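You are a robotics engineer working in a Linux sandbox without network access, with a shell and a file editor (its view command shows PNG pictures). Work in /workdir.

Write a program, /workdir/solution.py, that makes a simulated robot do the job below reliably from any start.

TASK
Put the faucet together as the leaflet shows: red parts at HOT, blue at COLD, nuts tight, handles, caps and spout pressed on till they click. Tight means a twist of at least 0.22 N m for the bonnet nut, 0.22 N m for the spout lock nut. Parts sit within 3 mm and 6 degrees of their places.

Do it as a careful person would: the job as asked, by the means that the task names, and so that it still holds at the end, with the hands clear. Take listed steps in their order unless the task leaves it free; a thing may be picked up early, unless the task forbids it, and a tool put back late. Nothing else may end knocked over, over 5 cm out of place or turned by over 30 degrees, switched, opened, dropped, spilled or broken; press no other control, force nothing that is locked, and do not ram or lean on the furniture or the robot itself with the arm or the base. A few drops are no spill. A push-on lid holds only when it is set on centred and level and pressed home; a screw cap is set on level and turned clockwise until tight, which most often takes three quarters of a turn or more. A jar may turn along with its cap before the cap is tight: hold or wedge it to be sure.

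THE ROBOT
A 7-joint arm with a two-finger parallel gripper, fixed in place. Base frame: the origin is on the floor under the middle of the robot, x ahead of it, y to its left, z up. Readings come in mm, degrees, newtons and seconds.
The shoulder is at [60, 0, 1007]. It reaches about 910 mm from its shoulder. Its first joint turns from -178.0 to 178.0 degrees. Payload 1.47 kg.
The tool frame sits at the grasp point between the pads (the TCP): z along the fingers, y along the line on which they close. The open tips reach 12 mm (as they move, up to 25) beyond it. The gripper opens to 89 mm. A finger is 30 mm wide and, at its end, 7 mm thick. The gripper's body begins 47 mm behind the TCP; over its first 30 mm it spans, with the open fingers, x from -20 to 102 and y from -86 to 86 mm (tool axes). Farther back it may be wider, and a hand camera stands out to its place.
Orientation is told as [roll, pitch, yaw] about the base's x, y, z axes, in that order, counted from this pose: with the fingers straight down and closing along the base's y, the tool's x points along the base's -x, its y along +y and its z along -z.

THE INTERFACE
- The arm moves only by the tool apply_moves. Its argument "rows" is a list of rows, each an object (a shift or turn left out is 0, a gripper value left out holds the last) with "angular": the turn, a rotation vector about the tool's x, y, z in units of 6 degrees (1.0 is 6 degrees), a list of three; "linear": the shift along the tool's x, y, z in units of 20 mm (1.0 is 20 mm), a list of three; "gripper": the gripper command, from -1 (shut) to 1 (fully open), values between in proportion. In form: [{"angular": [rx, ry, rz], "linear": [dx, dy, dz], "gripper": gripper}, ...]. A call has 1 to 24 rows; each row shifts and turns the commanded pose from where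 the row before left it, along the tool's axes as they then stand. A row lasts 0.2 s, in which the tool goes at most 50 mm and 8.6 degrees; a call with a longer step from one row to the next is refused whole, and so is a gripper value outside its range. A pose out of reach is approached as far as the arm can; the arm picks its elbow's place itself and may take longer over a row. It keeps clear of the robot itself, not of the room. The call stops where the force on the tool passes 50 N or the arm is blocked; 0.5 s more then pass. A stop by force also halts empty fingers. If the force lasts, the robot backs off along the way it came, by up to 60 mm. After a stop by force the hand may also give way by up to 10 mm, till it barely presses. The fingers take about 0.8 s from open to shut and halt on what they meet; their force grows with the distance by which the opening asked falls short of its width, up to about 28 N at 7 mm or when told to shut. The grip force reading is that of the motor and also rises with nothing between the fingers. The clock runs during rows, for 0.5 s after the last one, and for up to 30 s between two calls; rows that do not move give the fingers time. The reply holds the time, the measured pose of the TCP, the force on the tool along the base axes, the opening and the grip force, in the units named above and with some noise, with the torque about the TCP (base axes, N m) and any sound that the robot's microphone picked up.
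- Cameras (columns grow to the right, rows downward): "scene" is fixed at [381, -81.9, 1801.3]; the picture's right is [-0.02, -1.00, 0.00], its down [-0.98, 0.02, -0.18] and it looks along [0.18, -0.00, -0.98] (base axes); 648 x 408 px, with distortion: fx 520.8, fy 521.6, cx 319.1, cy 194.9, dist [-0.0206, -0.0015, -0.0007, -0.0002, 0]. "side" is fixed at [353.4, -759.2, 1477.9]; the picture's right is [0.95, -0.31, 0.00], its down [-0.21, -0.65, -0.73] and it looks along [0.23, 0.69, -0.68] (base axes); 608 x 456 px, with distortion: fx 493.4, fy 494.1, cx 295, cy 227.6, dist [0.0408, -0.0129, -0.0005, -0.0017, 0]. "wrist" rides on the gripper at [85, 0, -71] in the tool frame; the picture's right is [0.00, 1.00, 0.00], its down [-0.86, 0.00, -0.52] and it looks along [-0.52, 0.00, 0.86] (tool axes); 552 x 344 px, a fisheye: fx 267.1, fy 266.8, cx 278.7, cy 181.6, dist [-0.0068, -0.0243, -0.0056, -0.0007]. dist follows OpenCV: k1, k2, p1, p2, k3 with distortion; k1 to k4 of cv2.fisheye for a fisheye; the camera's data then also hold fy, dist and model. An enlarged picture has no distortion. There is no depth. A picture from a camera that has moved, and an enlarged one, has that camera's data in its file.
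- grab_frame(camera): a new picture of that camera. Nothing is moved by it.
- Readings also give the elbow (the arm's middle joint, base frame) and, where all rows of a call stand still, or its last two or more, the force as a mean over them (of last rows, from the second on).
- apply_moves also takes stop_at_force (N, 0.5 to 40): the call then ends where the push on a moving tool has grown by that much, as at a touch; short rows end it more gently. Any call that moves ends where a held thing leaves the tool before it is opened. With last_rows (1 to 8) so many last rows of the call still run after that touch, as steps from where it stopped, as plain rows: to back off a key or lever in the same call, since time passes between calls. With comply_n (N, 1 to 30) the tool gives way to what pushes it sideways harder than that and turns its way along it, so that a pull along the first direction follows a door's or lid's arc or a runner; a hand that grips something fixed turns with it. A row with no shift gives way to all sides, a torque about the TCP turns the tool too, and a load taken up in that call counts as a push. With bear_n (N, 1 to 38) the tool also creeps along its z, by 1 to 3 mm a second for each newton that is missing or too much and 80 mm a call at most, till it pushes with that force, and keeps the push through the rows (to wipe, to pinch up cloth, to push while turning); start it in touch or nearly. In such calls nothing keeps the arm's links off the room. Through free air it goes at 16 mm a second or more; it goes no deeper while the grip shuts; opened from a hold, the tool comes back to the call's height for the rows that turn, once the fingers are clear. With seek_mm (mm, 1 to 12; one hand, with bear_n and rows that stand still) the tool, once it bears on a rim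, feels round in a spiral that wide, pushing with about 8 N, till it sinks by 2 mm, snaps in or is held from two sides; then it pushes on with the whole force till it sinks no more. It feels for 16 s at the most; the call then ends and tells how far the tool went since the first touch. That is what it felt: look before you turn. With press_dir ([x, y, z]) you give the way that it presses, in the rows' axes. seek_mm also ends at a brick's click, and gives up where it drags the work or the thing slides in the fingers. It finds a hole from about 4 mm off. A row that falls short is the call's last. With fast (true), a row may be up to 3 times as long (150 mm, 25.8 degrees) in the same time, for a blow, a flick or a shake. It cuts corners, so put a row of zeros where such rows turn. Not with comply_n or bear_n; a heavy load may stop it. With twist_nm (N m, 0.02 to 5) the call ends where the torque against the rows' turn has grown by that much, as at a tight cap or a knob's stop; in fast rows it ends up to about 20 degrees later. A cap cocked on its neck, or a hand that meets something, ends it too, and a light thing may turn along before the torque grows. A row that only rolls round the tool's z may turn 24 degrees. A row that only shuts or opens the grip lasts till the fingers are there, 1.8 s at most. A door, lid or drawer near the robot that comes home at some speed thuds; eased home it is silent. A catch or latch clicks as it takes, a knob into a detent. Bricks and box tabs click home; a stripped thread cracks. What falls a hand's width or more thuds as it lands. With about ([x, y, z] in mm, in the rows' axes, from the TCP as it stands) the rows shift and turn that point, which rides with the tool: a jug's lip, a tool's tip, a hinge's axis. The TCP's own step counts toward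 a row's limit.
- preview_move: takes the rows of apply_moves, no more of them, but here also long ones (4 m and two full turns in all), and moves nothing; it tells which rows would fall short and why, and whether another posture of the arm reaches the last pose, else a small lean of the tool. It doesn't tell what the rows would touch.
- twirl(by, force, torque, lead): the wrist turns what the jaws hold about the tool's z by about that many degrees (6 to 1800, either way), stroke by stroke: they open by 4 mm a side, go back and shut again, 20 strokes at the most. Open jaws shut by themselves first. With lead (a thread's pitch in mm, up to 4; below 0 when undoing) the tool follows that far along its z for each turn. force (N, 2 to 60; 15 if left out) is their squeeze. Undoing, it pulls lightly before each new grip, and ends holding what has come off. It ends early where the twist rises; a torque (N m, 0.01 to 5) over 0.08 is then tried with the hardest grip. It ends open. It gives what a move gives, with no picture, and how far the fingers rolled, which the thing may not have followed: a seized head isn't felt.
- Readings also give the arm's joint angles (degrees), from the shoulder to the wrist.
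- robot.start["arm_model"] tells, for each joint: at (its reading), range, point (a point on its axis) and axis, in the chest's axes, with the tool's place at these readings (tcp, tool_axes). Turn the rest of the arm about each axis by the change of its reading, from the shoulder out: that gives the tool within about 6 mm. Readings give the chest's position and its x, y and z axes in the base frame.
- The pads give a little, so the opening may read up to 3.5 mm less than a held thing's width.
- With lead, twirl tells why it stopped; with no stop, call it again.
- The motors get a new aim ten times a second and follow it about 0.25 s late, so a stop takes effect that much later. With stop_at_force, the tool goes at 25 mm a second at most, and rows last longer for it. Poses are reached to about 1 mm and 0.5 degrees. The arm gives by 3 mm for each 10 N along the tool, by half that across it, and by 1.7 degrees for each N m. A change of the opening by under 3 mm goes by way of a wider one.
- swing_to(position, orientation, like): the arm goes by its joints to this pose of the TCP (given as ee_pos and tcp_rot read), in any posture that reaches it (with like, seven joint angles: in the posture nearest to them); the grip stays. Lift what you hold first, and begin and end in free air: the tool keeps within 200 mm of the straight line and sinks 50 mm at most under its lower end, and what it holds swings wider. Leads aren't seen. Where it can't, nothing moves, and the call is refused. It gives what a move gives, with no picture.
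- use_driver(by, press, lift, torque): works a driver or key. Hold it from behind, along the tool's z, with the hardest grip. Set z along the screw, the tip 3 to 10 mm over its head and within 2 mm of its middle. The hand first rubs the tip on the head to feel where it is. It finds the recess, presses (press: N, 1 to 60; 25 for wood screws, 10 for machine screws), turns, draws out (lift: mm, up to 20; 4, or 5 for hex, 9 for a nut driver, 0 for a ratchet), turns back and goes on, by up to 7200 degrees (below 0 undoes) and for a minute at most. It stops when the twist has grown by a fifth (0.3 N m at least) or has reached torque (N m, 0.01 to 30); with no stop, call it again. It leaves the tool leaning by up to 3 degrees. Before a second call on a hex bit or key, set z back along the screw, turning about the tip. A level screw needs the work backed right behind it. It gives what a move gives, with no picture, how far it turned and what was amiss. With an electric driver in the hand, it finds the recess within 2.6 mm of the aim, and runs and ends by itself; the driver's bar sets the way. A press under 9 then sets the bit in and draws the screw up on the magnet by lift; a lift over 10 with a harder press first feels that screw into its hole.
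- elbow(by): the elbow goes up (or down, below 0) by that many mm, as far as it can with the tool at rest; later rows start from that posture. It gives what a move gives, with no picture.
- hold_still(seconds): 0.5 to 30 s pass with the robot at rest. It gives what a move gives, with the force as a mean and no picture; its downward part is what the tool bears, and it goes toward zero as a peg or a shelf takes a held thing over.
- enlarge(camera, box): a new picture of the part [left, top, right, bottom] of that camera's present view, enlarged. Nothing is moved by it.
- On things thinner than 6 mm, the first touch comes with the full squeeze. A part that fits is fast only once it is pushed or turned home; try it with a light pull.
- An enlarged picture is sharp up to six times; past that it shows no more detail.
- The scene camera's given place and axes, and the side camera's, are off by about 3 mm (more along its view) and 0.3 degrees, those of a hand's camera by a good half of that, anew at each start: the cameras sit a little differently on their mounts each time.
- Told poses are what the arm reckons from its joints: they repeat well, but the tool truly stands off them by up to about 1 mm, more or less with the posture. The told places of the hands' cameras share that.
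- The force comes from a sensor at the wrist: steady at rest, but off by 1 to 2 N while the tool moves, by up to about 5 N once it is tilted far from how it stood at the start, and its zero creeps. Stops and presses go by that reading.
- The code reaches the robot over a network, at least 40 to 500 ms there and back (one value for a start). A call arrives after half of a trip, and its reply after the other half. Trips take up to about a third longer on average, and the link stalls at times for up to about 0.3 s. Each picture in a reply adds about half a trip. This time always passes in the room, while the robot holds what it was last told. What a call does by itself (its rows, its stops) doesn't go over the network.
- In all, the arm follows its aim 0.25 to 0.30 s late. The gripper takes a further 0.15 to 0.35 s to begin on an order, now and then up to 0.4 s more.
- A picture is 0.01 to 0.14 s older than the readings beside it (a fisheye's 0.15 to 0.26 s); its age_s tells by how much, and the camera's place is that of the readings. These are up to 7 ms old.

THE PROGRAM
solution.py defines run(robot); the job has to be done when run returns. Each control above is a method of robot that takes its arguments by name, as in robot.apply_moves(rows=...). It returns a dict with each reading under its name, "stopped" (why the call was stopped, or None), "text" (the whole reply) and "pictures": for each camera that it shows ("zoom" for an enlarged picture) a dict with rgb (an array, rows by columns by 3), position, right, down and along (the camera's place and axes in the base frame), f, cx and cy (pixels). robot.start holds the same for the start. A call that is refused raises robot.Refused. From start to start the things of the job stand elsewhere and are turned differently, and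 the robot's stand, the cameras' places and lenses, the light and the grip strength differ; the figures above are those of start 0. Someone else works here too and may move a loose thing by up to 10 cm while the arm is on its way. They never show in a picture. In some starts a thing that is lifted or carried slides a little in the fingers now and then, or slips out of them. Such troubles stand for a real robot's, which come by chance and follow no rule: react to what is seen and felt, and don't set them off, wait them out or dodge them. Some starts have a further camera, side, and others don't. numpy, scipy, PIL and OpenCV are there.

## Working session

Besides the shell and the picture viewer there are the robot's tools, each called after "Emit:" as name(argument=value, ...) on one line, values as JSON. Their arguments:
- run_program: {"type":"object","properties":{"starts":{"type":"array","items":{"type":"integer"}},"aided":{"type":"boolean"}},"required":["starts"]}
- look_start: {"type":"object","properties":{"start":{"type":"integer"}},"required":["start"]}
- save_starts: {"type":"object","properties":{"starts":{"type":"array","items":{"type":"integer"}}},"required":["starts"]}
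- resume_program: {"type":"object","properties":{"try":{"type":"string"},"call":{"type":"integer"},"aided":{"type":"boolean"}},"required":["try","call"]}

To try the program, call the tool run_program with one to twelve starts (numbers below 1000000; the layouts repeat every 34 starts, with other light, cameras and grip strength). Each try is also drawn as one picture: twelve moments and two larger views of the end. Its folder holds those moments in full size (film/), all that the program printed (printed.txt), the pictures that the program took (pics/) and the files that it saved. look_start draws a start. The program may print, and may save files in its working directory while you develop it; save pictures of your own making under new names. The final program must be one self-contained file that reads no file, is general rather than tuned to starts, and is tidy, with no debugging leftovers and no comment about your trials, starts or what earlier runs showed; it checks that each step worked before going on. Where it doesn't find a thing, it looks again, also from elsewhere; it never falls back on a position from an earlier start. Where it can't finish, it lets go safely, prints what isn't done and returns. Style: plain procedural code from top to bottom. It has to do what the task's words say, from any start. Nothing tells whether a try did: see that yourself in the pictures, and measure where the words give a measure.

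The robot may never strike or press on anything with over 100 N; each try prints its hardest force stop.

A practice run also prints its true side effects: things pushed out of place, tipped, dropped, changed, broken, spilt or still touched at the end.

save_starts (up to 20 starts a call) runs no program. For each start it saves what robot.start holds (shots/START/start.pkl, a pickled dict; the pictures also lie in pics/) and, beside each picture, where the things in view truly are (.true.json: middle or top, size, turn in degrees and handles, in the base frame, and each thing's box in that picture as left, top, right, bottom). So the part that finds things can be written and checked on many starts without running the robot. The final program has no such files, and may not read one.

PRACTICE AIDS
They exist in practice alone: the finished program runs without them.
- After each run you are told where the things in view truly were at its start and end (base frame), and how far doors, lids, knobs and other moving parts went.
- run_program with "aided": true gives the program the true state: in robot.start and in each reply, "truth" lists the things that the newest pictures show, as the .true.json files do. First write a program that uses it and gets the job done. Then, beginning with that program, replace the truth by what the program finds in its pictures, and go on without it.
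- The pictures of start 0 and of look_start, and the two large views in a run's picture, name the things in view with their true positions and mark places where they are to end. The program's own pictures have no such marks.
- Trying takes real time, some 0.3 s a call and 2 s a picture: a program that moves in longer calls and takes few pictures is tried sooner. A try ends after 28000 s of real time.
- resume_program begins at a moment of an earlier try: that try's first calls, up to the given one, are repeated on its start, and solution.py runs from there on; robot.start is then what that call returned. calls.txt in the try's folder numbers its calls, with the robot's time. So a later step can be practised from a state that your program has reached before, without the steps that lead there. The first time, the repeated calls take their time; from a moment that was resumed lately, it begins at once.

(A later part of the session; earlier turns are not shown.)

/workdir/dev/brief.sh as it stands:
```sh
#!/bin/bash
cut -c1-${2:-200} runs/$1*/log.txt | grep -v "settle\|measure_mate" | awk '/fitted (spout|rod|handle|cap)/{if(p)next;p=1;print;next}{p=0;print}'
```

```bash
cd /workdir; cat src/da_find.py src/db_steps.py src/e_grasp.py
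```

```text
# ---------------------------------------------------------------- finding the parts

def shade_masks(view):
    red, green, blue = np.moveaxis(view.rgb, -1, 0)
    total = red + green + blue + 30
    light = view.rgb.mean(axis=2) / np.percentile(view.rgb.mean(axis=2), 80)
    pale = (np.ptp(view.rgb, axis=2) < 0.1 * total) & (light > 0.25)
    masks = {"dark": light < 0.4, "lit": light > 0.35, "pale": pale, "not pale": ~pale,
             "gold": green - blue > 0.165 * total, "metal": pale | (green - blue > 0.12 * total),
             "red": (red - 1.5 * green > 0.18 * total) & (green - blue < 0.13 * total), "blue": blue - red > 0.1 * total}
    return {shade: mask.astype(np.float32) for shade, mask in masks.items()}


def nudged(part, shift, turn, pivot):
    """The part turned by a rotation vector about a pivot, and shifted."""
    rotation = Rotation.from_rotvec(turn, degrees=True).as_matrix()
    return moved(part, pivot + shift - rotation @ pivot, rotation)


def refine(part, pairs, spread=None, reaches=(2.5, 1.2), axes=np.eye(3), pivot=None):
    """The part, moved so that its outlines fit their views, and how well they fit.

    `spread` tells how far it may be off along and about the axes; without it, the part rests on a level.
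    """
    spread = np.array(spread or (6, 6, 0, 0, 0, 15 if KINDS[part.kind].period or part.fallen else 0))
    freedom = np.eye(6)[spread > 0]
    own = [(view, placed(outline, -part.foot @ part.axes, part.axes.T)) for view, outline in pairs]

    def fitted(values):
        shift, turn = (values @ freedom).reshape(2, 3) @ axes.T
        return nudged(part, shift, turn, part.foot if pivot is None else pivot)

    def model(values):
        there = fitted(values)
        return [(view, placed(outline, there.foot, there.axes)) for view, outline in own]

    values, share = fit(model, np.zeros(len(freedom)), reaches, freedom @ spread)
    return fitted(values), share


def fit_score(part, view, field):
    return match(view, field, outline_of(part, view.eye), np.zeros((1, 3)))[0]


def spot(view, feet, names):
    """The parts of these kinds that seem to stand at some of these places; each has a score."""
    masks, field = shade_masks(view), edge_field(view, feet.mean(axis=0), 1.2)
    found = []
    for name in names:
        for colour in ("red", "blue") if LOOKS[name][0][0] == "own" else (None,):
            places = feet
            for shade, radius, height in LOOKS[name]:
                if len(places):
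                    probes = places[:, None] + circle([0, 0, height], radius, count=8)[:, :3]
                    share = sample(masks[shade.replace("own", str(colour))], project(view, probes)).mean(axis=(1, 2))
                    places = places[share > (0.45 if name == "cartridge" else 0.7)]
            if not len(places):
                continue
            places, middle = places[:30000], places.mean(axis=0)
            scores = match(view, field, outline_of(make_part(name, middle)), places - middle)
            for _ in range(5):
                if scores.max() < 0.3:
                    break
                foot = places[scores.argmax()]
                scores[np.linalg.norm(places - foot, axis=1) < 15] = 0
                options = [make_part(name, foot, turn, colour) for turn in (range(0, 90, 5) if name == "handle" else [0])]
                part = max(options, key=lambda option: fit_score(option, view, field))
                part, share = refine(part, [(view, outline_of(part, view.eye))])
                part.score = (share + fit_score(part, view, field)) / 2
                found.append(part)
    return found


def best_rests(name, colour, places, rest, looks, count):
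    """The poses of a rest that match the edges best, over these places and all turns; looks are (view, field)."""
    spec, middle, options = KINDS[name], places.mean(axis=0), []
    turns = np.arange(0, 360, min(200 / spec.size, 9))
    for turn in turns if rest[0] % 180 else turns[turns < (spec.period or 1)]:
        part = resting(name, colour, middle, *rest, turn)
        scores = np.mean([match(view, field, full_outline(part, view.eye)[::2], places - middle) for view, field in looks], axis=0)
        options.append((scores.max(), turn, places[scores.argmax()]))
    found = []
    while options and len(found) < count:
        score, turn, place = max(options, key=lambda option: option[0])
        options = [option for option in options if abs(wrap(option[1] - turn)) > min(800 / spec.size, 25)]
        found.append(resting(name, colour, place, *rest, turn))
        found[-1].score = score
    return found


def novelty(view, places):
    """How unlike both the bare ground and the first looks at the table each of these places is, from 0 to 1."""
    points = places + 9 * UP

    def colours(look):
        pixels = project(look, points)
        return np.log(sample(cv2.GaussianBlur(look.rgb, (0, 0), 1.5), pixels[:, None])[:, 0] + 20), in_picture(look, pixels)

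    now, shown = colours(view)
    misses = [now - np.where(places[:, 2:] == DECK, now.max(axis=0) - 0.15, np.median(now[shown], axis=0))]
    for first in sorted(S.backdrop, key=lambda first: np.linalg.norm(first.eye - view.eye))[:2]:
        then, both = colours(first)
        if (both & shown).any():
            misses.append(np.where(both[:, None], now - then - np.median((now - then)[both & shown], axis=0), misses[0]))
    unlike = np.hypot(4.3 * np.std(misses, axis=2), 0.8 * np.mean(misses, axis=2)).min(axis=0)
    weights = np.clip((unlike - 0.35) / 0.6, 0, 1) * shown * (places[:, 0] > -250) * (np.abs(places[:, 1]) < 330)
    if weights.any():
        weights[weights > 0] *= in_sight(view.eye, points[weights > 0], solids(), 4)
    return weights


def spot_fallen(view, places, name, colour):
    """Guesses at where a part has fallen: the patches, among these places, that show something new."""
    weights, reach, found = novelty(view, places), KINDS[name].size + 8, []
    places, weights = places[weights > 0], weights[weights > 0]
    while weights.sum() > 10 and len(found) < 3:
        seeds = places[weights > weights.max() / 2][::5]
        place = max(seeds, key=lambda seed: weights[np.linalg.norm(places - seed, axis=1) < 0.7 * reach].sum())
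        for _ in range(3):
            near = (np.linalg.norm(places - place, axis=1) < reach) & (places[:, 2] == place[2])
            place = np.r_[np.average(places[near, :2], axis=0, weights=weights[near] + 1e-6), place[2]]
        found.append(resting(name, colour, place, *KINDS[name].rests[1], 0))
        found[-1].score = weights[near].sum() / (weights[near].sum() + 20)
        weights = weights * ~near
    return found


def shade_of(view, name, colour):
    return shade_masks(view)[KINDS[name].shade.replace("own", str(colour))]


def identify(find, wanted):
    """Looks at a find from three sides; gives the one of the wanted parts that it is, as it lies, or None."""
    middle, size, looks = middle_of(find), KINDS[find.kind].size, []
    screens, options = solids([find], over=find.ground + 5), []
    for turn in (-100, 0, 100):
        look_at(middle, 185 + size, turn, 30, screens)
        view = zoom(around(middle, 1.25 * size + 18))
        looks.append((view, edge_field(view, middle, 1.2)))
    places = places_about(middle, 10 + size / 2.5, 1.2 + size / 80, find.ground)

    def showing(part):
        outlines = [(view, full_outline(part, view.eye)) for view, _ in looks]
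        return [(view, outline[in_sight(view.eye, outline[:, :3], screens) | (np.arange(len(outline)) % 8 == 0)])
                for view, outline in outlines]

    for name, colour in [item for item in wanted if item[0] == find.kind or item[0] in LOOKS]:
        for rest, raised in [(rest, 0) for rest in KINDS[name].rests] + PROPPED * (name in LOOKS):
            for part in best_rests(name, colour, places + raised * UP, rest, looks, 2 if name in LOOKS else 4):
                part.ground = find.ground
                for spread, reaches in (((4, 4, 4, 8, 8, 8), (4, 2.5)), ((3, 3, 3, 6, 6, 6), (2.5, 1.2))):
                    part, share = refine(part, showing(part), spread, reaches, pivot=middle_of(part))
                pairs = showing(part)
                lies_on = np.mean([match(view, field, outline, np.zeros((1, 3))) for (view, outline), (_, field) in zip(pairs, looks)])
                shaded = np.mean([sample(shade_of(view, name, colour), project(view, balls_of(part)[:, :3])).mean() for view, _ in looks])
                height = underside(part) - part.ground
                part.score = (share + lies_on) / 2 * (shaded > 0.08) - max(0, -(height + 2) / 12, (height - 2) / 80)
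                sunk = -distances(balls_of(part)[:, :3], screens).min()
                hidden = 1 - np.mean([in_sight(view.eye, balls_of(part)[:, :3], screens, 0) for view, _ in looks])
                part.score -= 0.06 * ((rest, raised) in PROPPED) + max(sunk - 3, 0) / 100 + max(hidden - 0.3, 0) / 3
                options.append(part)
    part = max(options, key=lambda option: option.score)
    part.fallen = part.axes[2, 2] < 0.985
    part.foot[2] += max(part.ground - underside(part), 0)
    if not part.fallen and underside(part) < part.ground + 2:
        part.foot[2], part.axes = part.ground, about("z", bearing(part.axes[:, 0]))
    return part if part.score > 0.47 else None


def places_about(middle, span, step=2.0, height=TABLE):
    return level_grid(*[np.arange(-span, span, step) + at for at in middle[:2]], height).reshape(-1, 3)


def free_places(middle, span):
    """Places about a middle at which no known thing stands: on the table, on the deck and in the rack."""
    on_deck = level_grid(np.arange(-42, 55, 2.0), np.arange(-142, 143, 2.0), DECK).reshape(-1, 3)
    feet = np.vstack([places_about(middle, span), on_deck])
    feet = feet[(feet[:, 0] > -275) & (np.abs(feet[:, 1]) < 350)]
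    feet = np.vstack([feet[distances(feet + 6 * UP, solids()) > 5], S.rack_holes])
    return feet[np.abs(feet - middle)[:, :2].max(axis=1) < span]


def stand_outlines(part, eye):
    """The edges of the lift rod and of its rack, or of the spout and of its peg."""
    if part.kind == "spout":
        lines = tube(spout_curve(np.linspace(20, 160, 24)), 10, (eye - part.foot) @ part.axes), circle([0, 0, 0], 23.9, -125, 125, 40)
    else:
        corners = np.array([(18.5, -22, 18), (-128, -22, 18), (-128, 22, 18), (18.5, 22, 18)])
        rack = [line(a, b) for a, b in zip(corners, corners[1:])] + [circle([x, 0, 18], 9.3, count=20) for x in (-50, -105)]
        lines = circle([0, 0, 122], 6.7, count=30), np.vstack(rack)
    return [placed(outline, part.foot, part.axes) for outline in lines]


def find_stands(sights):
    """Finds the lift rod in its rack and the spout on its peg."""
    found = []
    for name, height in (("rod", 744), ("spout", 748)):
        options = []
        for middle, view in sights:
            feet, part = places_about(middle, 140, 2.0, height), make_part(name, [*middle[:2], height])
            field = edge_field(view, middle, 1.5)
            scores = np.min([match(view, field, outline, feet - part.foot) for outline in stand_outlines(part, view.eye)], axis=0)
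            options.append((scores.max(), feet[scores.argmax()], view))
        score, foot, view = max(options, key=lambda option: option[0])
        if score < 0.54:
            return False
        part = make_part(name, foot)
        found.append(refine(part, [(view, np.vstack(stand_outlines(part, view.eye)))])[0])
    rod, spout = found
    x, y, _ = rod.foot
    S.stands = [block(x - 130, x + 19, y - 22.5, y + 22.5, 763), block(x - 17, x + 18, y - 17, y + 17, 791),
                column(spout.foot, 24, 748), column(spout.foot, 9, 771)]
    S.rack_holes, S.loose = rod.foot + [[-50, 0, 0], [-105, 0, 0]], found
    S.homes = {part.kind: part.foot for part in found}
    return True


def missing():
    """The kind and colour of each part that is neither fitted nor found."""
    wanted = Counter((step.kind, step.colour) for step in STEPS[len(S.fitted):])
    return sorted(wanted - Counter((part.kind, part.colour) for part in S.loose))


def at_home(part):
    """Whether a part is the lift rod in its rack or the spout on its peg."""
    return np.linalg.norm(part.foot - S.homes.get(part.kind, 0)) < 6


def still_there(part, sights):
    """Whether a part that was found before is seen as it was."""
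    for middle, view in sights:
        if np.linalg.norm(part.foot - middle) < 230 and in_picture(view, project(view, part.foot)):
            seen, share = refine(part, [(view, outline_of(part, view.eye))])
            if share > 0.65 and np.linalg.norm(seen.foot - part.foot) < 3.5:
                return True
    return False


def take_in(finds, trusted, passed_over):
    """Adds the best finds to the loose parts: as they are if they are trusted, else as a close look shows them."""
    def apart(find, other):
        least = max(KINDS[find.kind].radius + KINDS[other.kind].radius - (9 if trusted else 20), 8)
        return np.linalg.norm((middle_of(find) - middle_of(other))[:2]) > least

    for find in sorted(finds, key=lambda find: -find.score):
        others = passed_over + [part for part in S.loose if part.kind in LOOKS]
        if find.score > (0.4 if find.fallen else 0.55) and (find.kind, find.colour) in missing() \
                and len(passed_over) < 8 and all(apart(find, other) for other in others):
            part = find if trusted else identify(find, missing())
            (S.loose if part else passed_over).append(part or find)


def survey():
    """Looks the table over from above till all the parts are found, also from other sides and as fallen over."""
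    rounds = (((60, 250), (-150, 215), (-150, 0), (-150, -215), (50, -250)),
              ((170, -280), (-60, -270), (-220, -110), (-40, 0), (-220, 110), (-60, 270), (170, 280)))
    before, sights = S.loose, []
    for middles in rounds:
        for x, y in middles:
            middle = np.array([x, y, TABLE + 20])
            look_at(middle, 350)
            sights.append((middle, zoom(around(middle, 150))))
        S.backdrop = S.backdrop or [view for _, view in sights]
        if not (S.stands or find_stands(sights)):
            continue
        if before and middles is rounds[0]:
            S.loose = [part for part in before if part.sure and (at_home(part) or still_there(part, sights))]
        names, passed_over = sorted({name for name, _ in missing() if name in LOOKS}), []
        take_in([find for middle, view in sights for find in spot(view, free_places(middle, 190), names)], not before, passed_over)
        if before or middles is rounds[1]:
            finds = [find for item in missing() for middle, view in sights for find in spot_fallen(view, free_places(middle, 190), *item)]
            take_in(finds + before + [make_part(name, foot) for name, foot in S.homes.items()], False, passed_over)
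        if not missing():
            return
        sights = []
    if not S.stands:
        raise Trouble("the lift rod or the spout was not found")
# ---------------------------------------------------------------- the leaflet

def step(name, place, mate, entry, seat, colour=None, tight=None, clicks=False):
    """A part's way onto its mate; heights are those of its foot.

    entry: where it first meets its mate. seat: where it comes to rest. tight: where a nut
    ends when it is screwed home.
    """
    return SimpleNamespace(kind=name, colour=colour, place=place, mate=mate, entry=entry, seat=seat, tight=tight,
                           top=DECK + MATES[mate][0][0][1] if mate else entry, end=tight or seat, clicks=clicks,
                           title=" ".join(filter(None, (colour, name, PLACE_NAMES.get(place)))))


PLACE_NAMES = {HOT: "at HOT", COLD: "at COLD", MIDDLE: "on the middle post", ROD_HOLE: "in its hole"}
STEPS = [
    step("ring", HOT, "valve", 822, DECK),
    step("ring", MIDDLE, "post", 822, DECK),
    step("ring", COLD, "valve", 822, DECK),
    step("cartridge", HOT, "valve", 822, DECK, "red"),
    step("cartridge", COLD, "valve", 822, DECK, "blue"),
    step("bonnet nut", HOT, "stem", 842, 816.8, tight=812),
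    step("bonnet nut", COLD, "stem", 842, 816.8, tight=812),
    step("lock nut", MIDDLE, "post", 822, 815, tight=806),
    step("bell", HOT, "stem", 835, 806),
    step("bell", COLD, "stem", 835, 806),
    step("collar", MIDDLE, "post", 840, 806),
    step("handle", HOT, "stem", 860, 846, clicks=True),
    step("handle", COLD, "stem", 860, 846, clicks=True),
    step("cap", HOT, "hub", 872, 867, "red", clicks=True),
    step("cap", COLD, "hub", 872, 867, "blue", clicks=True),
    step("rod", ROD_HOLE, "hole", DECK, 752),
    step("spout", MIDDLE, "post", 858, 828, clicks=True),
]


# ---------------------------------------------------------------- choosing a grasp

def facing(part):
    """The way that a fallen part's top points; that of its own x if it stands, or stands on its head."""
    return bearing(part.axes[:, 2 if part.fallen and part.axes[2, 2] > -0.95 else 0])


def grasp_pose(part, way):
    """The pose in which the fingers hold a part in this way; or None.

    The way tells the hand's heading from the part's own, its lean and how far off the pads'
    middle the part is. For an upright part it tells how high over its foot the finger tips
    end, and for a fallen one the hold and how deep between the fingers that lies.
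    """
    spec, heading = KINDS[part.kind], facing(part) + way.turn
    axes, aside = hand_axes(heading, way.lean), np.median(S.off_centre)
    if part.fallen:
        touch = part.foot + way.height * part.axes[:, 2] + way.offset * np.cross(axes[:, 1], part.axes[:, 2])
        return make_pose(touch - axes @ [way.side, aside, tip_reach(way.width) - way.depth], heading, way.lean)
    if part.kind == "spout":
        touch = part.foot + part.axes @ spout_curve([20 + way.lean])[0]
        return make_pose(touch - axes @ [0, aside, tip_reach(way.width) - 16], heading, way.lean)
    edge = way.side - spec.rise * np.tan(np.radians(way.lean))
    height = way.low + (16 + edge * np.sign(way.lean)) * abs(np.sin(np.radians(way.lean)))
    if height > spec.high or abs(edge) > 11:
        return None
    return make_pose(part.foot + height * UP - axes @ [edge, aside, tip_reach(way.width)], heading, way.lean)


def ways_to_hold(part, for_seat, fine):
    """The ways to hold an upright part; each has its cost."""
    spec = KINDS[part.kind]
    turns, sides = np.arange(0, 360, 7.5 if fine else 15), (0, -5, 5, -9, 9) if fine else (0, -8, 8)
    leans = range(-30, 56, 6) if fine else (0, 12, -12, 22, -22, 32, 42, 52)
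    if part.kind == "handle":
        turns, sides, leans = range(45, 405, 90 if for_seat else 45), (0,), range(-24, 25 if for_seat else 49, 6)
    if part.kind == "spout":
        turns, sides, leans = (0,), (0,), range(24, 56, 6)
    low = 1.5 if part.kind in ("handle", "cap") and not for_seat else spec.low
    for turn, lean, side in product(turns, leans, sides):
        width = 56 if part.kind == "handle" and turn % 90 == 0 else spec.width
        yield SimpleNamespace(turn=turn, lean=lean, side=side, width=width, span=width, low=low,
                              next_lean=None, askew=False, cost=abs(lean) / 4 + abs(side) / 2)


def hand_depth(lean, width):
    """How far under the TCP the hand needs room."""
    balls = hand_balls(width)
    return (1.3 * balls[:, 3] - balls[:, :3] @ hand_axes(0, lean)[2]).max() + 1


def fits_hand(held, width):
    """Whether the fingers close on a held part with nothing else of it touching the hand."""
    balls, model = hand_balls(width + 4), make_part(held.kind, [-300, 0, TABLE])
    points = (balls[:, :3] - held.foot) @ held.axes + model.foot
    return (distances(points, np.float32(solids_of(model))) - balls[:, 3]).min() > 0.3


def next_leans(part, held, way):
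    """The leans, each with its cost, in which a fallen part held in this way can be set down no more tilted than it is."""
    tilt = wrap(upright_lean(held) - way.lean)
    yield way.lean, abs(tilt) + 15 + abs(way.lean) / 3
    rests = [rest for rest, _ in KINDS[part.kind].rests if rest < abs(tilt) - 20 and part.kind in LOOKS]
    for rest, short, whole in product(rests, (0, 9, 18, 30), (tilt, tilt - 360 * np.sign(tilt))):
        lean = way.lean + whole - np.sign(whole) * (rest + short)
        if -40 <= lean <= 62 and short <= 18 + rest / 4:
            drop = max(underside(moved(held, 0, hand_axes(0, lean))) + hand_depth(lean, way.width), 0)
            if drop < 9:
                yield lean, rest + 0.7 * short + 2.5 * drop + max(abs(lean), abs(way.lean)) / 8


def pinches(part, turns, leans, sides, depths):
    """The ways in which the fingers get round a fallen part and stay over the ground, each with the part as it is held."""
    for (width, height, offset), turn, lean in product(KINDS[part.kind].holds, turns, leans):
        depth_needed = hand_depth(lean, width)
        for side, depth in product(sides, depths):
            way = SimpleNamespace(turn=turn, lean=lean, side=side, depth=depth, width=width, height=height, offset=offset,
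                                  next_lean=lean, askew=False, cost=abs(side) / 3 + 40 / depth)
            pose = grasp_pose(part, way)
            if pose[2] - depth_needed > part.ground:
                held = in_hand(part, pose)
                x, y, z, radius = balls_of(held).T
                between = (np.abs(x) < 16 + radius / 2) & (z > -8) & (np.abs(y) < 38)
                way.span = round(max(width, 2 * (np.abs(y) + radius)[between].max(initial=0)))
                if way.span < 72:
                    yield way, held


def ways_to_right(part, for_seat):
    """The ways to hold a fallen part: to stand it on its seat, or else to set it down less tilted or turned to the side."""
    period, on_head, ways = KINDS[part.kind].period, part.axes[2, 2] < -0.95, []
    turns = (0, 180) if not on_head else (45,) if period else (0,)
    sides, depths = (0, -6, 6, -11, 11), (4, 7, 11, 16, 21)
    if part.kind == "spout":
        turns, sides, depths = (180,), (-10, -6), (5,)
    for way, held in pinches(part, turns, range(-39, 63, 5), sides, depths):
        if fits_hand(held, way.width) and (-40 <= upright_lean(held) <= 62 or not for_seat):
            if for_seat:
                way.next_lean, cost = None, abs(way.lean) / 8 + abs(upright_lean(held)) / 6
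            else:
                way.next_lean, cost = min(next_leans(part, held, way), key=lambda option: option[1])
            ways += [SimpleNamespace(**{**vars(way), "turn": way.turn + spin, "cost": way.cost + cost})
                     for spin in (range(0, 360, period or 20) if on_head else (0,))]
    return ways


def ways_to_shift(part):
    """The ways to hold a fallen part askew, which only do to move it to where there is more room."""
    for way, held in pinches(part, range(0, 360, 15), range(-30, 61, 10), (0, -8, 8, -13, 13), (3, 7, 14)):
        if fits_hand(held, way.span):
            way.askew, way.cost = True, way.cost + abs(way.lean) / 8 + (way.span - way.width) / 2 + abs(wrap(way.turn, 180)) / 10
            yield way


def in_hand(part, pose):
    """The part in the tool's frame, for the hand at a pose."""
    axes = hand_axes(*pose[3:])
    return moved(part, -axes.T @ pose[:3], axes.T)


def upright_lean(held):
    """The lean in which the hand has a held part upright."""
    return np.degrees(np.arctan2(held.axes[0, 2], -held.axes[2, 2]))


def holding_pose(held, foot, heading):
    """The pose that stands a held part upright with its foot at a place."""
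    return make_pose(foot - hand_axes(heading, upright_lean(held)) @ held.foot, heading, upright_lean(held))


def is_roomy(pose):
    """Whether a pose low over the table keeps the wrist well away from the robot."""
    return np.hypot(*(pose[:3] - 247 * hand_axes(*pose[3:])[:, 2] - S.shoulder)[:2]) > 290


def lane_is_free(pose, lane, balls, things, gap):
    """Whether the hand keeps a gap on its way from a pose along a lane, whose end must be well clear."""
    return reachable(pose) and reachable(shifted(pose, lane)) and all(
        room(shifted(pose, share * lane), balls, things) > gap + 8 * (share == 1) for share in (0, 1, 0.15, 0.3, 0.5, 0.75))


def grasps(part, for_seat):
    """The ways to take a part that have room, the better ones first; each has its lane and its opening."""
    things = solids([part], over=part.ground + 1)
    rise = 60 if part.fallen else {"spout": 48, "rod": 68}.get(part.kind, max(68 - KINDS[part.kind].low, 40))
    roomy, tight, tightest = (14, 5, 0), (8, 1.5, 0), (6, 0.8, 4)
    if not part.fallen:
        rounds = [(ways_to_hold(part, for_seat, margins is tightest), margins) for margins in (roomy, tight, tightest)]
    else:
        ways = ways_to_right(part, for_seat)
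        rounds = [(ways, tight), (ways, tightest)] + ([] if for_seat else [(ways_to_shift(part), tightest)])
    for ways, (slack, gap, trim) in rounds:
        options = [(way, grasp_pose(part, way)) for way in ways]
        options = [(way, pose) for way, pose in options if pose is not None and reachable(pose) and (is_roomy(pose) or not part.fallen)]
        options.sort(key=lambda option: option[0].cost + abs(option[1][3] - outward(option[1])) / 100 + abs(option[1][3] - S.pose[3]) / 300)
        hands = {span: hand_balls(span + slack, trim) for span in {way.span for way, _ in options}}
        for way, pose in options:
            balls, along = hands[way.span], hand_axes(*pose[3:])[:, 2]
            if room(pose, balls, things) < gap:
                continue
            lanes = [(rise * UP, balls)]
            if way.lean and part.kind in LOOKS:
                lanes.append((along * rise / along[2], np.vstack([balls, balls_of(in_hand(part, pose))])))
            for lane, bulk in lanes:
                if lane_is_free(pose, lane, bulk, things, gap):
                    yield SimpleNamespace(**vars(way), pose=pose, lane=lane, opening=way.span + slack)
                    break


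def seat_heading(held, width, foot, rise, liked=0, without=()):
    """The heading, near the liked one from outward, in which the hand can lower a held part onto a place; or None.

    A spout that is held from the side goes on turned, which keeps the hand off the handles.
    """
    period, things = KINDS[held.kind].period, solids(without, over=foot[2] + 1)
    headings = outward(foot) + liked + np.arange(0, 360, 15)
    if period:
        headings = np.arange(0, 360, period) - bearing(hand_axes(0, upright_lean(held)) @ held.axes[:, 0])
    if held.kind == "spout" and held.fallen:
        headings = headings + 34 * np.sign(wrap(headings))
    poses = sorted((holding_pose(held, foot, heading) for heading in headings),
                   key=lambda pose: abs(pose[3] - outward(pose) - liked))
    for gap, trim in ((2.5, 0), (0.5, 4)):
        balls = hand_balls(width + 8 - trim, trim)
        for pose in poses:
            if lane_is_free(pose, rise * UP, balls, things, gap):
                return pose[3]
    return None


def seat_of(step):
    """Where the foot of a step's part comes to rest, and how far over that it is clear of its mate."""
    return np.r_[step.place, step.seat], step.top + 14 - step.seat


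def choose_grasp(part, step=None):
    """A grasp that the hand can get to, and that will also do for a step's seat if one is given; or None."""
    if step and part.fallen and part.kind in LOOKS:
        return None
    will_seat, blocked = {}, 0
    for grasp in grasps(part, for_seat=step is not None):
        if step:
            key = grasp.lean, grasp.side, part.fallen and grasp.turn
            if key not in will_seat:
                will_seat[key] = seat_heading(in_hand(part, grasp.pose), grasp.width, *seat_of(step), without=[part]) is not None
            if not will_seat[key]:
                continue
        if plan_route(S.pose, shifted(grasp.pose, grasp.lane), grasp.opening):
            return grasp
        blocked += 1
        if blocked > 8:
            break
    return None
```

```bash
cd /workdir; cat src/f_handle.py
```

```text
# ---------------------------------------------------------------- taking and setting down

def held_part():
    """The held part where it is now."""
    return moved(S.held, S.tcp, S.axes)


def picture_of(*parts, margin=12):
    return zoom(np.vstack([around(ball[:3], margin + ball[3]) for part in parts for ball in balls_of(part)]))


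def search_near(part, view, outline, span):
    """The part shifted on its level to where its outline matches a picture best."""
    shifts = level_grid(*[np.arange(-span, span + 0.1, 1.0)] * 2, 0).reshape(-1, 3)
    scores = match(view, edge_field(view, part.foot, 0.8), outline, shifts) - np.linalg.norm(shifts, axis=1) / 200
    shift = shifts[scores.argmax()]
    return moved(part, shift, np.eye(3)), placed(outline, shift, np.eye(3))


def look_closely(part):
    """Measures anew where a loose part is."""
    screens, top = solids([part], over=part.ground + 5), top_of(part)
    if in_sight(S.tcp + S.axes @ S.lens.eye, circle(top, 6, count=8)[:, :3], screens).mean() < 0.7:
        look_at(top, 200, screens=screens)
    view = picture_of(part, margin=16)
    on_peg = part.kind == "spout" and at_home(part)
    outline = np.vstack(stand_outlines(part, view.eye)) if on_peg else outline_of(part, view.eye)
    outline = outline[in_sight(view.eye, outline[:, :3], screens) & past_fingers(view.eye, outline[:, :3])]
    part.sure = False
    if len(outline) < 15:
        raise Trouble(f"the {part.kind} is hidden")
    seen, outline = search_near(part, view, outline, 5)
    seen, share = refine(seen, [(view, outline)], reaches=(1.5, 0.8), pivot=middle_of(seen))
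    if share < (0.4 if part.fallen else 0.55):
        raise Trouble(f"the {part.kind} is not where it was")
    part.foot, part.axes, part.sure = seen.foot, seen.axes, True


def check_hold():
    if abs(S.opening - S.width) > 4:
        raise Trouble(f"the {S.held.kind} is not in the fingers")


def take(part, grasp):
    """Closes the fingers on a loose part."""
    travel(shifted(grasp.pose, grasp.lane), grasp.opening)
    look_closely(part)
    pose = grasp_pose(part, grasp)
    hover = shifted(pose, grasp.lane)
    if np.linalg.norm(hover[:3] - S.tcp) > 12:
        travel(hover, grasp.opening)
    S.way_out, part.sure = [hover], False
    if not (follow([hover, shifted(pose, 4 * unit(grasp.lane))], 5, 0, stop_at_force=5)
            and follow([pose], 3, 0, stop_at_force=5)) and np.linalg.norm(pose[:3] - S.tcp) > 2:
        raise Trouble(f"something is in the way of the {part.kind}")
    if np.linalg.norm(pose[:3] - S.tcp) > 0.6:
        nudge(0.8 * (pose[:3] - S.tcp))
    pose, S.no_load = S.pose, S.force
    set_grip(0)
    S.held, S.next_lean = in_hand(part, pose), grasp.next_lean
    S.width = max(S.opening, 6) if grasp.askew else grasp.width
    S.held.foot[1] = np.median(S.off_centre)
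    S.loose = [other for other in S.loose if other is not part]
    check_hold()


def ease(height, force):
    """Moves the held part's foot up or down to a height in short steps that give way to a sideways push."""
    for _ in range(22):
        push, left = S.force - S.no_load, height - held_part().foot[2]
        binds = np.hypot(*push[:2]) > 2
        if abs(left) < 1.5 or (abs(push[2]) > force and not binds) or S.clicked:
            break
        nudge(np.r_[np.clip(0.22 * push[:2], -1.5, 1.5), 0 if binds and abs(push[2]) > 5 else np.clip(left, -3, 3)])
        check_hold()


def lift(lane):
    """Lifts the part just taken as far along its lane as its neighbours ask for."""
    balls, things = np.vstack([hand_balls(S.width), balls_of(S.held)]), solids()
    poses = [shifted(S.pose, share * lane) for share in np.linspace(0.2, 1, 9)]
    S.clicked = False
    if S.held.kind == "spout" and not S.held.fallen:
        ease(held_part().foot[2] + 20, 14)
    pose = next((pose for pose in poses if pose[2] > clear_height(pose, balls, things, 8)), poses[-1])
    if not follow([pose], 5, 0, stop_at_force=12):
        check_hold()
        stuck, S.held = S.held, None
        raise Trouble(f"the {stuck.kind} could not be lifted")
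    S.way_out = []


def let_go(rise):
    """Opens the fingers and takes them up and away; gives the part that they held."""
    part = held_part()
    away = -S.axes[:, 2] if part.fallen and part.kind not in LOOKS else UP
    set_grip(max(S.width, S.opening, 2 * KINDS[part.kind].radius * part.fallen) + 8)
    part.ground = underside(part)
    S.loose.append(part)
    S.held, S.way_out = None, []
    follow([shifted(S.pose, rise * away)], 12)
    return part


def measure_hold(view):
    """Measures how the held part sits in the fingers, in which it may have slid or tilted."""
    part, pads = held_part(), S.tcp + (tip_reach(S.width) - (KINDS[S.held.kind].rise or 16)) * S.axes[:, 2]
    by_bend, field = part.kind == "spout" and not part.fallen, edge_field(view, pads, 0.6)

    def showing(guess):
        outline = socket_outline(guess, view.eye) if by_bend else outline_of(guess, view.eye)
        return outline[past_fingers(view.eye, outline[:, :3]) & in_picture(view, project(view, outline[:, :3]))]

    def scores(guess, shifts):
        outline = showing(guess)
        return match(view, field, outline, shifts) * min(len(outline) / 30, 1) if len(outline) else np.zeros(len(shifts))

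    def fitted(guess):
        spread = (1.5, 1.5, 0.6, 3, 2, 3) if part.fallen else (1.5, 1.5, 0.6, 0.5, 2, 0)
        seen, share = refine(guess, [(view, showing(guess))], spread, (2.2, 1), S.axes, pads)
        return seen, share, (share + scores(seen, np.zeros((1, 3)))[0]) / 2 - abs(seen.foot[2] - part.foot[2]) / 200

    seen, share, score = fitted(part)
    if share < 0.8 or part.kind not in LOOKS:
        shifts = np.array([S.axes @ [x, 0, 0] - slide * UP for x in (-2, 0, 2) for slide in range(-10, 11 if by_bend else 21, 2)])
        notch, guesses = min(110 / np.linalg.norm(part.foot - pads), 4), []
        for tilt, roll in product(np.arange(-32, 32.1, notch), range(-5, 6) if part.kind == "rod" or part.fallen else [0]):
            guess = nudged(part, 0, S.axes @ [roll, tilt, 0], pads)
            found = scores(guess, shifts) - (np.linalg.norm(shifts, axis=1) + abs(tilt) + abs(roll)) / 200
            guesses.append((found.max(), moved(guess, shifts[found.argmax()], np.eye(3))))
        guesses.sort(key=lambda guess: -guess[0])
        other = max((fitted(guess) for _, guess in guesses[:4]), key=lambda found: found[2])
        if other[2] > score + 0.06:
            seen, share, score = other
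    if share > 0.45:
        S.held = moved(seen, -S.axes.T @ S.tcp, S.axes.T)
        S.off_centre.append(S.held.foot[1])
    if part.kind in LOOKS and (share <= 0.45 or seen.axes[2, 2] < 0.978):
        raise Trouble(f"the {part.kind} has shifted in the fingers")


def measure_mate(step, view):
    """Where the thing is that the held part goes on."""
    if step.mate:
        mate = make_part(step.mate, [*step.place, DECK])
        outline = outline_of(mate, view.eye)
        screens = np.float32(solids_of(held_part()))
        outline = outline[in_sight(view.eye, outline[:, :3], screens) & past_fingers(view.eye, outline[:, :3])]
        if len(outline) > 15:
            seen, share = refine(mate, [(view, outline)], (2, 2, 0, 0, 0, 0), (2.5, 1.5, 0.8))
            if share > 0.5 and np.linalg.norm(seen.foot - mate.foot) < 7 * share - 2:
                return seen.foot[:2]
    return np.array(step.place)


def settle(pose):
    """Comes down the last bit to a pose in small steps, which take out the miss that is left."""
    follow([np.r_[pose[:2], S.pose[2], pose[3:]], shifted(pose, 3 * UP)], 5, 0, stop_at_force=5)
    for height in (1.5, 0.7, 0):
        miss = pose[:2] - S.tcp[:2]
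        if np.hypot(*miss) < 0.3:
            break
        follow([np.r_[S.tcp[:2] + 0.8 * miss, pose[2] + height, pose[3:]]], rest=0)


def lower(height, force, pace, beyond):
    """Lowers the held part's foot to beyond a height, or until it meets that force; gives how high over it it ends."""
    follow([shifted(S.pose, (height - beyond - held_part().foot[2]) * UP)], pace, 0, stop_at_force=force)
    check_hold()
    return held_part().foot[2] - height


def feel_for_seat():
    note(S.robot.apply_moves(rows=[{}] * 4, bear_n=9, seek_mm=4, press_dir=(-S.axes[2]).tolist()))
    follow([shifted(S.pose, 3 * UP)])


def press_home(step):
    """Lowers the held part onto its seat, and presses it till it clicks if it should; True if it is home."""
    S.clicked, beyond = False, 14 if step.clicks else 7
    gap = lower(step.seat, 4, 3, beyond)
    if gap > max(8, step.entry - step.seat - 8):
        return False
    for effort in (lambda: lower(step.seat, 11, 1, beyond), lambda: ease(step.seat - beyond + 1, 12), feel_for_seat,
                   lambda: lower(step.seat, 16, 1, beyond)):
        if gap > 1 - beyond and not (S.clicked if step.clicks else gap < 2):
            effort()
            gap = lower(step.seat, 3, 1, beyond)
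    return S.clicked if step.clicks else -5 < gap < 2.5


def lookout(step, over):
    """A pose beside the one over a step's seat, from which the camera sees both the held part and its mate."""
    balls = np.vstack([hand_balls(S.width), balls_of(S.held)])
    aside = {"rod": [0, 16, 0], "spout": [0, 0, 0]}.get(step.kind, [-KINDS[step.kind].radius - 6, 0, 0])
    pose = shifted(over, about("z", over[3]) @ aside)
    return pose if reachable(pose) and room(pose, balls, solids()) > 6 else over


def put_on(step):
    """Carries the held part to its seat and puts it on; where it does not go in, tries a little to each side."""
    seat, rise = seat_of(step)
    heading = seat_heading(S.held, S.width, seat, rise, S.pose[3] - outward(S.pose))
    if heading is None:
        raise Trouble(f"no room to put the {step.kind} on")
    for aside in np.array([(0, 0), (0, 0), (-1, 0), (1, 0), (0, 1), (0, -1), (-2, 0), (2, 0)]):
        travel(lookout(step, holding_pose(S.held, seat + rise * UP, heading)))
        check_hold()
        S.way_out = []
        part, spec = held_part(), KINDS[step.kind]
        ends = part.foot + np.outer([0, spec.drums[-1][2]], part.axes[:, 2])
        view = zoom(np.vstack([around(end, spec.radius + (12 if step.kind in LOOKS else 36)) for end in ends]
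                              + [around(np.r_[step.place, step.top], 18)]))
        measure_hold(view)
        aside = aside * [2.5, 1.3] - [1, 0] if step.kind == "spout" else aside * 1.3
        place = measure_mate(step, view) + about("z", heading)[:2, :2] @ aside
        S.way_out = [holding_pose(S.held, np.r_[place, step.seat + rise], heading)]
        follow([np.r_[S.pose[:2], S.way_out[0][2:]], *S.way_out], 12, 0)
        settle(holding_pose(S.held, np.r_[place, step.entry + 1.5], heading))
        if press_home(step):
            return
        follow(S.way_out, 5, stop_at_force=12)
    raise Trouble(f"the {step.kind} did not go on")


def tighten(step, nut):
    """Screws a nut that rests on its thread down until it is tight."""
    nut = make_part(step.kind, [*nut.foot[:2], step.tight + 3])
    way = SimpleNamespace(turn=outward(nut.foot), lean=0, side=0, width=KINDS[step.kind].width, low=KINDS[step.kind].low)
    while not reachable(grasp_pose(nut, way), 5):
        way.lean += 0.5
    pose = grasp_pose(nut, way)
    travel(shifted(pose, about("z", pose[3]) @ [-8, 0, 36]), way.width + 14)
    follow([shifted(pose, 20 * UP), pose], 5, 0, stop_at_force=8)
    stopped = None
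    for _ in range(6):
        if stopped is None and np.linalg.norm(pose[:3] - S.tcp) < 7:
            nudge((pose[2] - S.tcp[2]) * UP)
            stopped = note(S.robot.twirl(by=900, force=30, torque=0.33, lead=1.5))["stopped"]
    tight = "rose to the torque" in str(stopped) and S.opening > way.width + 10
    set_grip(way.width + 18)
    nudge(about("z", pose[3]) @ [-8, 0, 36], stop_at_force=12)
    if not tight:
        raise Trouble(f"the {step.kind} did not get tight")


def hold_down(step):
    """Keeps a part that popped loose pressed home with the finger tips until it stays; True if it does."""
    over = make_pose(np.r_[step.place, step.end + KINDS[step.kind].length + 12] - tip_reach(0) * S.axes[:, 2], *S.pose[3:])
    S.way_out = [shifted(over, 30 * UP)]
    travel(S.way_out[0], 0)
    for _ in range(20):
        follow([over], 6, stop_at_force=8)
        note(S.robot.apply_moves(rows=[{}] * 12, bear_n=11, press_dir=(-S.axes[2]).tolist()))
        pressed_home = S.clicked
        if pressed_home:
            note(S.robot.hold_still(seconds=30))
        follow(S.way_out, 8, 3)
        if S.clicked or not pressed_home:
            break
    set_grip(WIDE_OPEN / 2)
    S.way_out = []
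    return S.clicked


def seen_on_mate(step, heights, turns=(0,)):
    """The step's part, if it is seen from where the hand is to sit on its mate at one of these heights and turns."""
    options = [make_part(step.kind, np.r_[step.place, height], turn, step.colour) for height, turn in product(heights, turns)]
    view, screens = picture_of(options[0], options[len(turns) // 2], options[-1]), solids(S.loose, over=min(heights) + 33)
    screens = screens[np.hypot(*(screens[:, :2] - step.place).T) > 1] if step.kind == "spout" else screens
    field = edge_field(view, options[0].foot, 0.8)
    part = max(options, key=lambda option: fit_score(option, view, field))
    outline = outline_of(part, view.eye)
    outline = outline[past_fingers(view.eye, outline[:, :3]) & in_sight(view.eye, outline[:, :3], screens)]
    if len(outline) < 15:
        return None
    spread = (0.6, 0.6, 3, 0, 0, 5 if KINDS[step.kind].period else 0)
    if step.kind == "rod":
        (part, outline), spread = search_near(part, view, outline, 4), (3, 3, 3, 2, 2, 0)
    part, share = refine(part, [(view, outline)], spread, pivot=top_of(part))
    shaded = 0.6
    if step.kind == "spout":
        shaded -= sample(shade_masks(view)["gold"], project(view, np.linspace(part.foot + 5 * UP, [*step.place, step.top], 9))).mean()
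    if step.kind in LOOKS:
        shade, radius, height = LOOKS[step.kind][0]
        probes = circle(part.foot + height * UP, radius, count=16)[:, :3]
        shaded = sample(shade_masks(view)[shade.replace("own", str(step.colour))], project(view, probes)).mean()
    return part if share + 0.4 * shaded > 0.8 else None


def look_on_mate(step):
    """The step's part if it sits on its mate at any height, looked for from several sides."""
    turns = {"handle": range(-42, 43, 7), "spout": range(-64, 65, 4)}.get(step.kind, (0,))
    S.loose.append(make_part(step.kind, np.r_[step.place, step.end + 8]))
    try:
        for turn in (60, -60, 0):
            look_at(np.r_[step.place, step.end + KINDS[step.kind].drums[-1][2] * 0.8], 220, turn, 30)
            part = seen_on_mate(step, np.arange(step.end, step.entry + (3 if step.kind in LOOKS else -8), 2.0), turns)
            if part:
                return part
    finally:
        S.loose.pop()
    return None


def is_on_mate(step, part):
    return part.kind == step.kind and part.foot[2] > step.end - 6 and np.hypot(*(part.foot[:2] - step.place)) < 6


def is_home(step, part):
    period = KINDS[step.kind].period
    return part is not None and abs(part.foot[2] - step.end) < 3 and (not period or abs(wrap(facing(part), period)) < 6)


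def free_spots(part):
    """Places on the table with much room about them, the handier ones first."""
    spots = level_grid(np.arange(-205, -95, 10.0), np.arange(-270, 271, 10.0), TABLE).reshape(-1, 3)
    free = sideways(*spots[:, :2].T, solids()).min(axis=1) - (KINDS[part.kind].size if part.fallen else KINDS[part.kind].radius)
    order = np.argsort(np.linalg.norm(spots - part.foot, axis=1) / 40 - np.minimum(free, 35) + abs(spots[:, 0] + 150) / 12)
    return spots[order[free[order] > -15]]


def set_down(away_from=None):
    """Sets the held part down on a free spot of the table: upright, or if it has fallen over in the lean chosen for it."""
    lean = np.clip(upright_lean(S.held), -40, 62) if S.next_lean is None else S.next_lean
    balls, things = np.vstack([hand_balls(max(S.width, 2 * KINDS[S.held.kind].radius) + 8), balls_of(S.held)]), solids()
    liked = (S.pose[3] - outward(S.pose)) * (-1 if S.held.fallen and abs(lean - S.pose[4]) < 3 else 1)
    sides = (90, -90, 70, -70, 110, -110, 55, -55, 125, -125) if S.held.fallen else range(-120, 121, 30)
    spots = [spot for spot in free_spots(held_part()) if away_from is None or np.linalg.norm(spot - middle_of(away_from)) > 115]
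    for place, side in product(spots[:90], sorted(sides, key=lambda side: abs(side - liked))):
        part = moved(S.held, 0, hand_axes(outward(place) + side, lean))
        pose = make_pose(place - [*middle_of(part)[:2], min(underside(part), -hand_depth(lean, S.width) * S.held.fallen)], outward(place) + side, lean)
        part.foot, part.ground = pose[:3] + part.foot, TABLE
        if lane_is_free(pose, 60 * UP, balls, things, 6) and (part.kind in LOOKS or not part.fallen or any(grasps(part, True))) \
                and can_travel(shifted(pose, 22 * UP), S.opening, pose):
            travel(shifted(pose, 22 * UP))
            check_hold()
            for force in (3, 5, 7):
                if S.tcp[2] > pose[2] + 2.5:
                    follow([shifted(pose, -(0.5 if S.held.fallen else 4) * UP)], 3, 0, stop_at_force=force)
            part = let_go(66)
            part.ground, part.sure = TABLE, False
            return part
    raise Trouble("no free spot on the table")


def look_anew(part):
    """Finds out how a part has come to rest that was just set down."""
    seen = identify(part, [(part.kind, part.colour)])
    if seen is None:
        raise Trouble(f"the {part.kind} is not where it was set down")
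    S.loose = [other for other in S.loose if other is not part] + [seen]
    return seen


def make_room(part):
    """Moves the nearest loose part that can be taken away from beside a part; False if there is none."""
    for other in sorted(S.loose, key=lambda other: np.linalg.norm(middle_of(other) - middle_of(part))):
        if other is not part and other.kind in LOOKS and np.linalg.norm(middle_of(other) - middle_of(part)) < 110:
            grasp = choose_grasp(other)
            if grasp:
                take(other, grasp)
                lift(grasp.lane)
                look_anew(set_down(away_from=part))
                return True
    return False


def fetch(step, chosen):
    """Takes a part for a step, or the chosen one; by way of a free spot if it has fallen over or cannot be held well."""
    for _ in range(8):
        right_posture()
        options = [part for part in S.loose if (part.kind, part.colour) == (step.kind, step.colour)]
        options = [chosen] if chosen else sorted(options, key=lambda part: np.linalg.norm(part.foot[:2] - step.place))
        if not options:
            raise Trouble(f"the {step.kind} was not found")
        for aim, part in product((step, None), options):
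            grasp = choose_grasp(part, aim)
            if grasp:
                take(part, grasp)
                lift(grasp.lane)
                if aim:
                    return
                chosen = look_anew(set_down())
                break
        else:
            if not make_room(options[0]):
                break
    raise Trouble(f"there is no room to take the {step.kind}")


def slip_on(step):
    """Stands the spout that is held from the side loosely on its post, and gives it as it is seen there."""
    put_on(SimpleNamespace(**{**vars(step), "clicks": False}))
    let_go(70)
    S.loose.pop()
    spout = look_on_mate(step)
    if spout is None:
        raise Trouble("the spout is not seen on its post")
    S.loose.append(spout)
    return spout


def turn_home(step, spout):
    """Takes the spout that sits loosely on its post by its bend, turns it to the front a little higher up, and presses it on."""
    grasp = choose_grasp(spout, step)
    if grasp is None:
        raise Trouble("there is no room to take the spout")
    take(spout, grasp)
    S.clicked = False
    ease(step.seat + 14, 14)
    foot = held_part().foot
    if foot[2] > step.seat + 8:
        follow([holding_pose(S.held, foot, heading) for heading in np.linspace(wrap(S.pose[3]), 0, 16)], stop_at_force=15)
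    if abs(wrap(S.pose[3])) > 2 or not press_home(step):
        let_go(45)
        raise Trouble("the spout did not click")


def install(step):
    """Does a step of the leaflet, going on from wherever its part is."""
    part = next((part for part in S.loose if is_on_mate(step, part)), None)
    seated = is_home(step, part) and (S.clicked or not step.clicks)
    if not (S.held or seated or (part and (step.tight or step.kind == "spout"))):
        fetch(step, part)
    if S.held and S.held.fallen and step.kind == "spout":
        part = slip_on(step)
    if S.held:
        put_on(step)
    elif step.kind == "spout" and not seated:
        turn_home(step, part)
    if S.held:
        part = let_go(45)
    if step.tight:
        tighten(step, part)
    if step.clicks and not (S.clicked or (step.kind != "spout" and hold_down(step))):
        raise Trouble(f"the {step.kind} does not stay clicked")
    if not (is_home(step, step.kind != "spout" and seen_on_mate(step, [step.end]) or look_on_mate(step))):
        raise Trouble(f"the {step.kind} is not seen in its place")
    S.loose = [other for other in S.loose if other is not part]
    S.fitted.append(make_part(step.kind, np.r_[step.place, step.end], colour=step.colour))


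def back_off():
    """Gets the hand into free air after a step went wrong, and empty unless it holds the rod or the spout."""
    note(S.robot.hold_still(seconds=1.0))
    if S.held and abs(S.opening - S.width) < 4:
        if S.way_out:
            follow(S.way_out, 5, stop_at_force=12)
        S.way_out = []
        if S.held.kind not in LOOKS and S.next_lean is None:
            return
        set_down()
    else:
        set_grip(max(S.opening, 20) + 6)
        follow(S.way_out or [np.r_[S.pose[:2], max(S.pose[2], TABLE + 100), S.pose[3:]]], 8, stop_at_force=15)
    S.held, S.way_out = None, []
    right_posture()


def take_stock(step):
    """Finds the step's part on its mate if it has stayed there, or else all the loose parts anew."""
    if S.held:
        return
    S.loose = [part for part in S.loose if not is_on_mate(step, part)]
    part = look_on_mate(step) if (step.kind, step.colour) in missing() else None
    if part:
        S.loose.append(part)
    else:
        survey()
```

```bash
cd /workdir; cat src/g_run.py; dev/brief.sh 057_start107 170 | tail -40
```

```text
# ---------------------------------------------------------------- the job

def persist(title, action, recover, tries):
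    """Does an action, recovering and trying again where it goes wrong; True if it worked."""
    for tried in range(tries):
        try:
            if tried:
                recover()
            action()
            return True
        except (Trouble, S.robot.Refused, ValueError, cv2.error) as trouble:
            print(f"{title}: {trouble}")
    return False


def leave():
    """Lets go of what the hand holds, on something that bears it, and takes the hand clear."""
    if S.held or S.way_out:
        persist("backing off", back_off, None, 1)
    if S.held and S.held.kind in S.homes:
        x, y, z = S.homes[S.held.kind]
        if persist("putting it back", lambda: put_on(step(S.held.kind, (x, y), None, 771 if z > 746 else 791, z)), back_off, 1):
            let_go(45)
    if S.held and not persist("setting it down", set_down, back_off, 1):
        follow([shifted(S.pose, (TABLE - underside(held_part())) * UP)], 5, stop_at_force=4)
        let_go(66)
    right_posture()
    travel(home(), WIDE_OPEN)


def run(robot):
    begin(robot)
    if persist("finding the deck", measure_deck, lambda: None, 3) and persist("finding the parts", survey, back_off, 2):
        for step in STEPS:
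            S.clicked = False
            if not persist(step.title, lambda: install(step), lambda: (back_off(), take_stock(step)), 6):
                break
        persist("taking the hand clear", leave, back_off, 3)
    left = [step.title for step in STEPS[len(S.fitted):]]
    print("Not done: " + "; ".join(left) if left else "The faucet is put together.")
  2028   identify 114  spout mid [-58.9 115.8 754. ] tilt 92 facing 0 under 740.0 score 0.64 -> None 27s
  2056   identify 115  spout mid [   9.8 -249.9  809.6] tilt 0 facing 0 under 748.0 score 0.60 -> None 27s
  2056  survey [] missing [('spout', None)]
  2056  == STEP spout on the middle post real 1558 calls 431
  2056  !! install Trouble the spout was not found | pose [   8.4 -113.4  927.3  -88.5   47.8] open 88.7
  2083     fit 116 seen_on_mate spout at [ -0.3  -0.5 827.9] d [-0.3 -0.5 -0.1] rot [ 0.   0.  -0.5] share 0.49 n 108
  2090     fit 117 seen_on_mate spout at [  0.5   0.4 827.7] d [ 0.5  0.4 -0.3] rot [ 0.   0.  -0.3] share 0.38 n 102
  2095     fit 118 seen_on_mate spout at [ -0.3   0.2 827.9] d [-0.3  0.2 -0.1] rot [ 0.   0.  -0.1] share 0.55 n 104
  2141   finds [('spout', [-82, -118, 754], 92, 0.96), ('spout', [-74, -142, 754], 92, 0.96), ('spout', [-73, -125, 754], 92, 0.96), ('spout', [19, -91, 812], 92, 0.93), 
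  2163   identify 119  spout mid [ -82.1 -118.1  754. ] tilt 92 facing 0 under 740.0 score 0.96 -> None 25s
  2200   identify 120  spout mid [ -73.6 -142.5  754. ] tilt 92 facing 0 under 740.0 score 0.96 -> None 31s
  2237   identify 121  spout mid [ -73.2 -125.1  754. ] tilt 92 facing 0 under 740.0 score 0.96 -> None 30s
  2266   identify 122  spout mid [ 18.8 -91.  812. ] tilt 92 facing 0 under 798.0 score 0.93 -> None 26s
  2292  swing from [-34.2, 30.9, 73.0, 82.4, -29.6, 87.7, 18.9]
  2295  swung True [30.3, 6.3, 0.3, 92.5, -0.2, 81.5, -3.5]
  2302   identify 123  spout mid [  79.9 -106.4  754. ] tilt 92 facing 0 under 740.0 score 0.90 -> None 27s
  2328  swing from [-20.4, 10.3, 56.0, 94.0, -8.9, 80.4, 6.2]
  2330  swung True [28.5, 6.0, 2.1, 92.9, 0.0, 81.1, -3.8]
  2338   identify 124  spout mid [ 46.8 113.7 812. ] tilt 92 facing 0 under 798.0 score 0.87 -> None 30s
  2369   identify 125  spout mid [-58.5 116.3 754. ] tilt 92 facing 0 under 740.0 score 0.65 -> None 26s
  2399   identify 126  spout mid [   9.8 -249.9  809.6] tilt 0 facing 0 under 748.0 score 0.60 -> None 25s
  2399  survey [] missing [('spout', None)]
  2399  == STEP spout on the middle post real 1824 calls 481
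  2399  !! install Trouble the spout was not found | pose [   8.4 -114.4  926.7  -88.9   48.1] open 88.7
  2424     fit 127 seen_on_mate spout at [ -0.2   0.1 830.9] d [-0.2  0.1  0.9] rot [0.  0.  0.3] share 0.57 n 106
  2431     fit 128 seen_on_mate spout at [ -0.1   0.3 827.6] d [-0.1  0.3 -0.4] rot [ 0.   0.  -0.2] share 0.39 n 102
  2436     fit 129 seen_on_mate spout at [ -0.2  -0.2 833.2] d [-0.2 -0.2  1.2] rot [0.  0.  0.2] share 0.57 n 104
  2482   finds [('spout', [-82, -118, 754], 92, 0.96), ('spout', [-74, -142, 754], 92, 0.96), ('spout', [-73, -125, 754], 92, 0.95), ('spout', [18, -92, 812], 92, 0.93), 
  2504   identify 130  spout mid [ -82.3 -117.8  754. ] tilt 92 facing 0 under 740.0 score 0.96 -> None 24s
  2540   identify 131  spout mid [ -73.8 -142.4  754. ] tilt 92 facing 0 under 740.0 score 0.96 -> None 28s
  2577   identify 132  spout mid [ -73.3 -124.5  754. ] tilt 92 facing 0 under 740.0 score 0.95 -> None 29s
  2606   identify 133  spout mid [ 17.8 -91.5 812. ] tilt 92 facing 0 under 798.0 score 0.93 -> None 26s
  2638   identify 134  spout mid [ 24.   84.4 812. ] tilt 92 facing 0 under 798.0 score 0.91 -> None 26s
  2666   identify 135  spout mid [ 47.1 113.8 812. ] tilt 92 facing 0 under 798.0 score 0.86 -> None 24s
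  2696   identify 136  spout mid [-58.8 114.9 754. ] tilt 92 facing 0 under 740.0 score 0.64 -> None 25s
  2725   identify 137  spout mid [   9.8 -249.9  809.6] tilt 0 facing 0 under 748.0 score 0.60 -> None 25s
  2725  survey [] missing [('spout', None)]
  2725  == STEP spout on the middle post real 2075 calls 528
  2725  !! install Trouble the spout was not found | pose [   8.7 -114.   926.7  -88.6   47.7] open 88.7
  2744  END real 2080 calls 529 fitted 16
```

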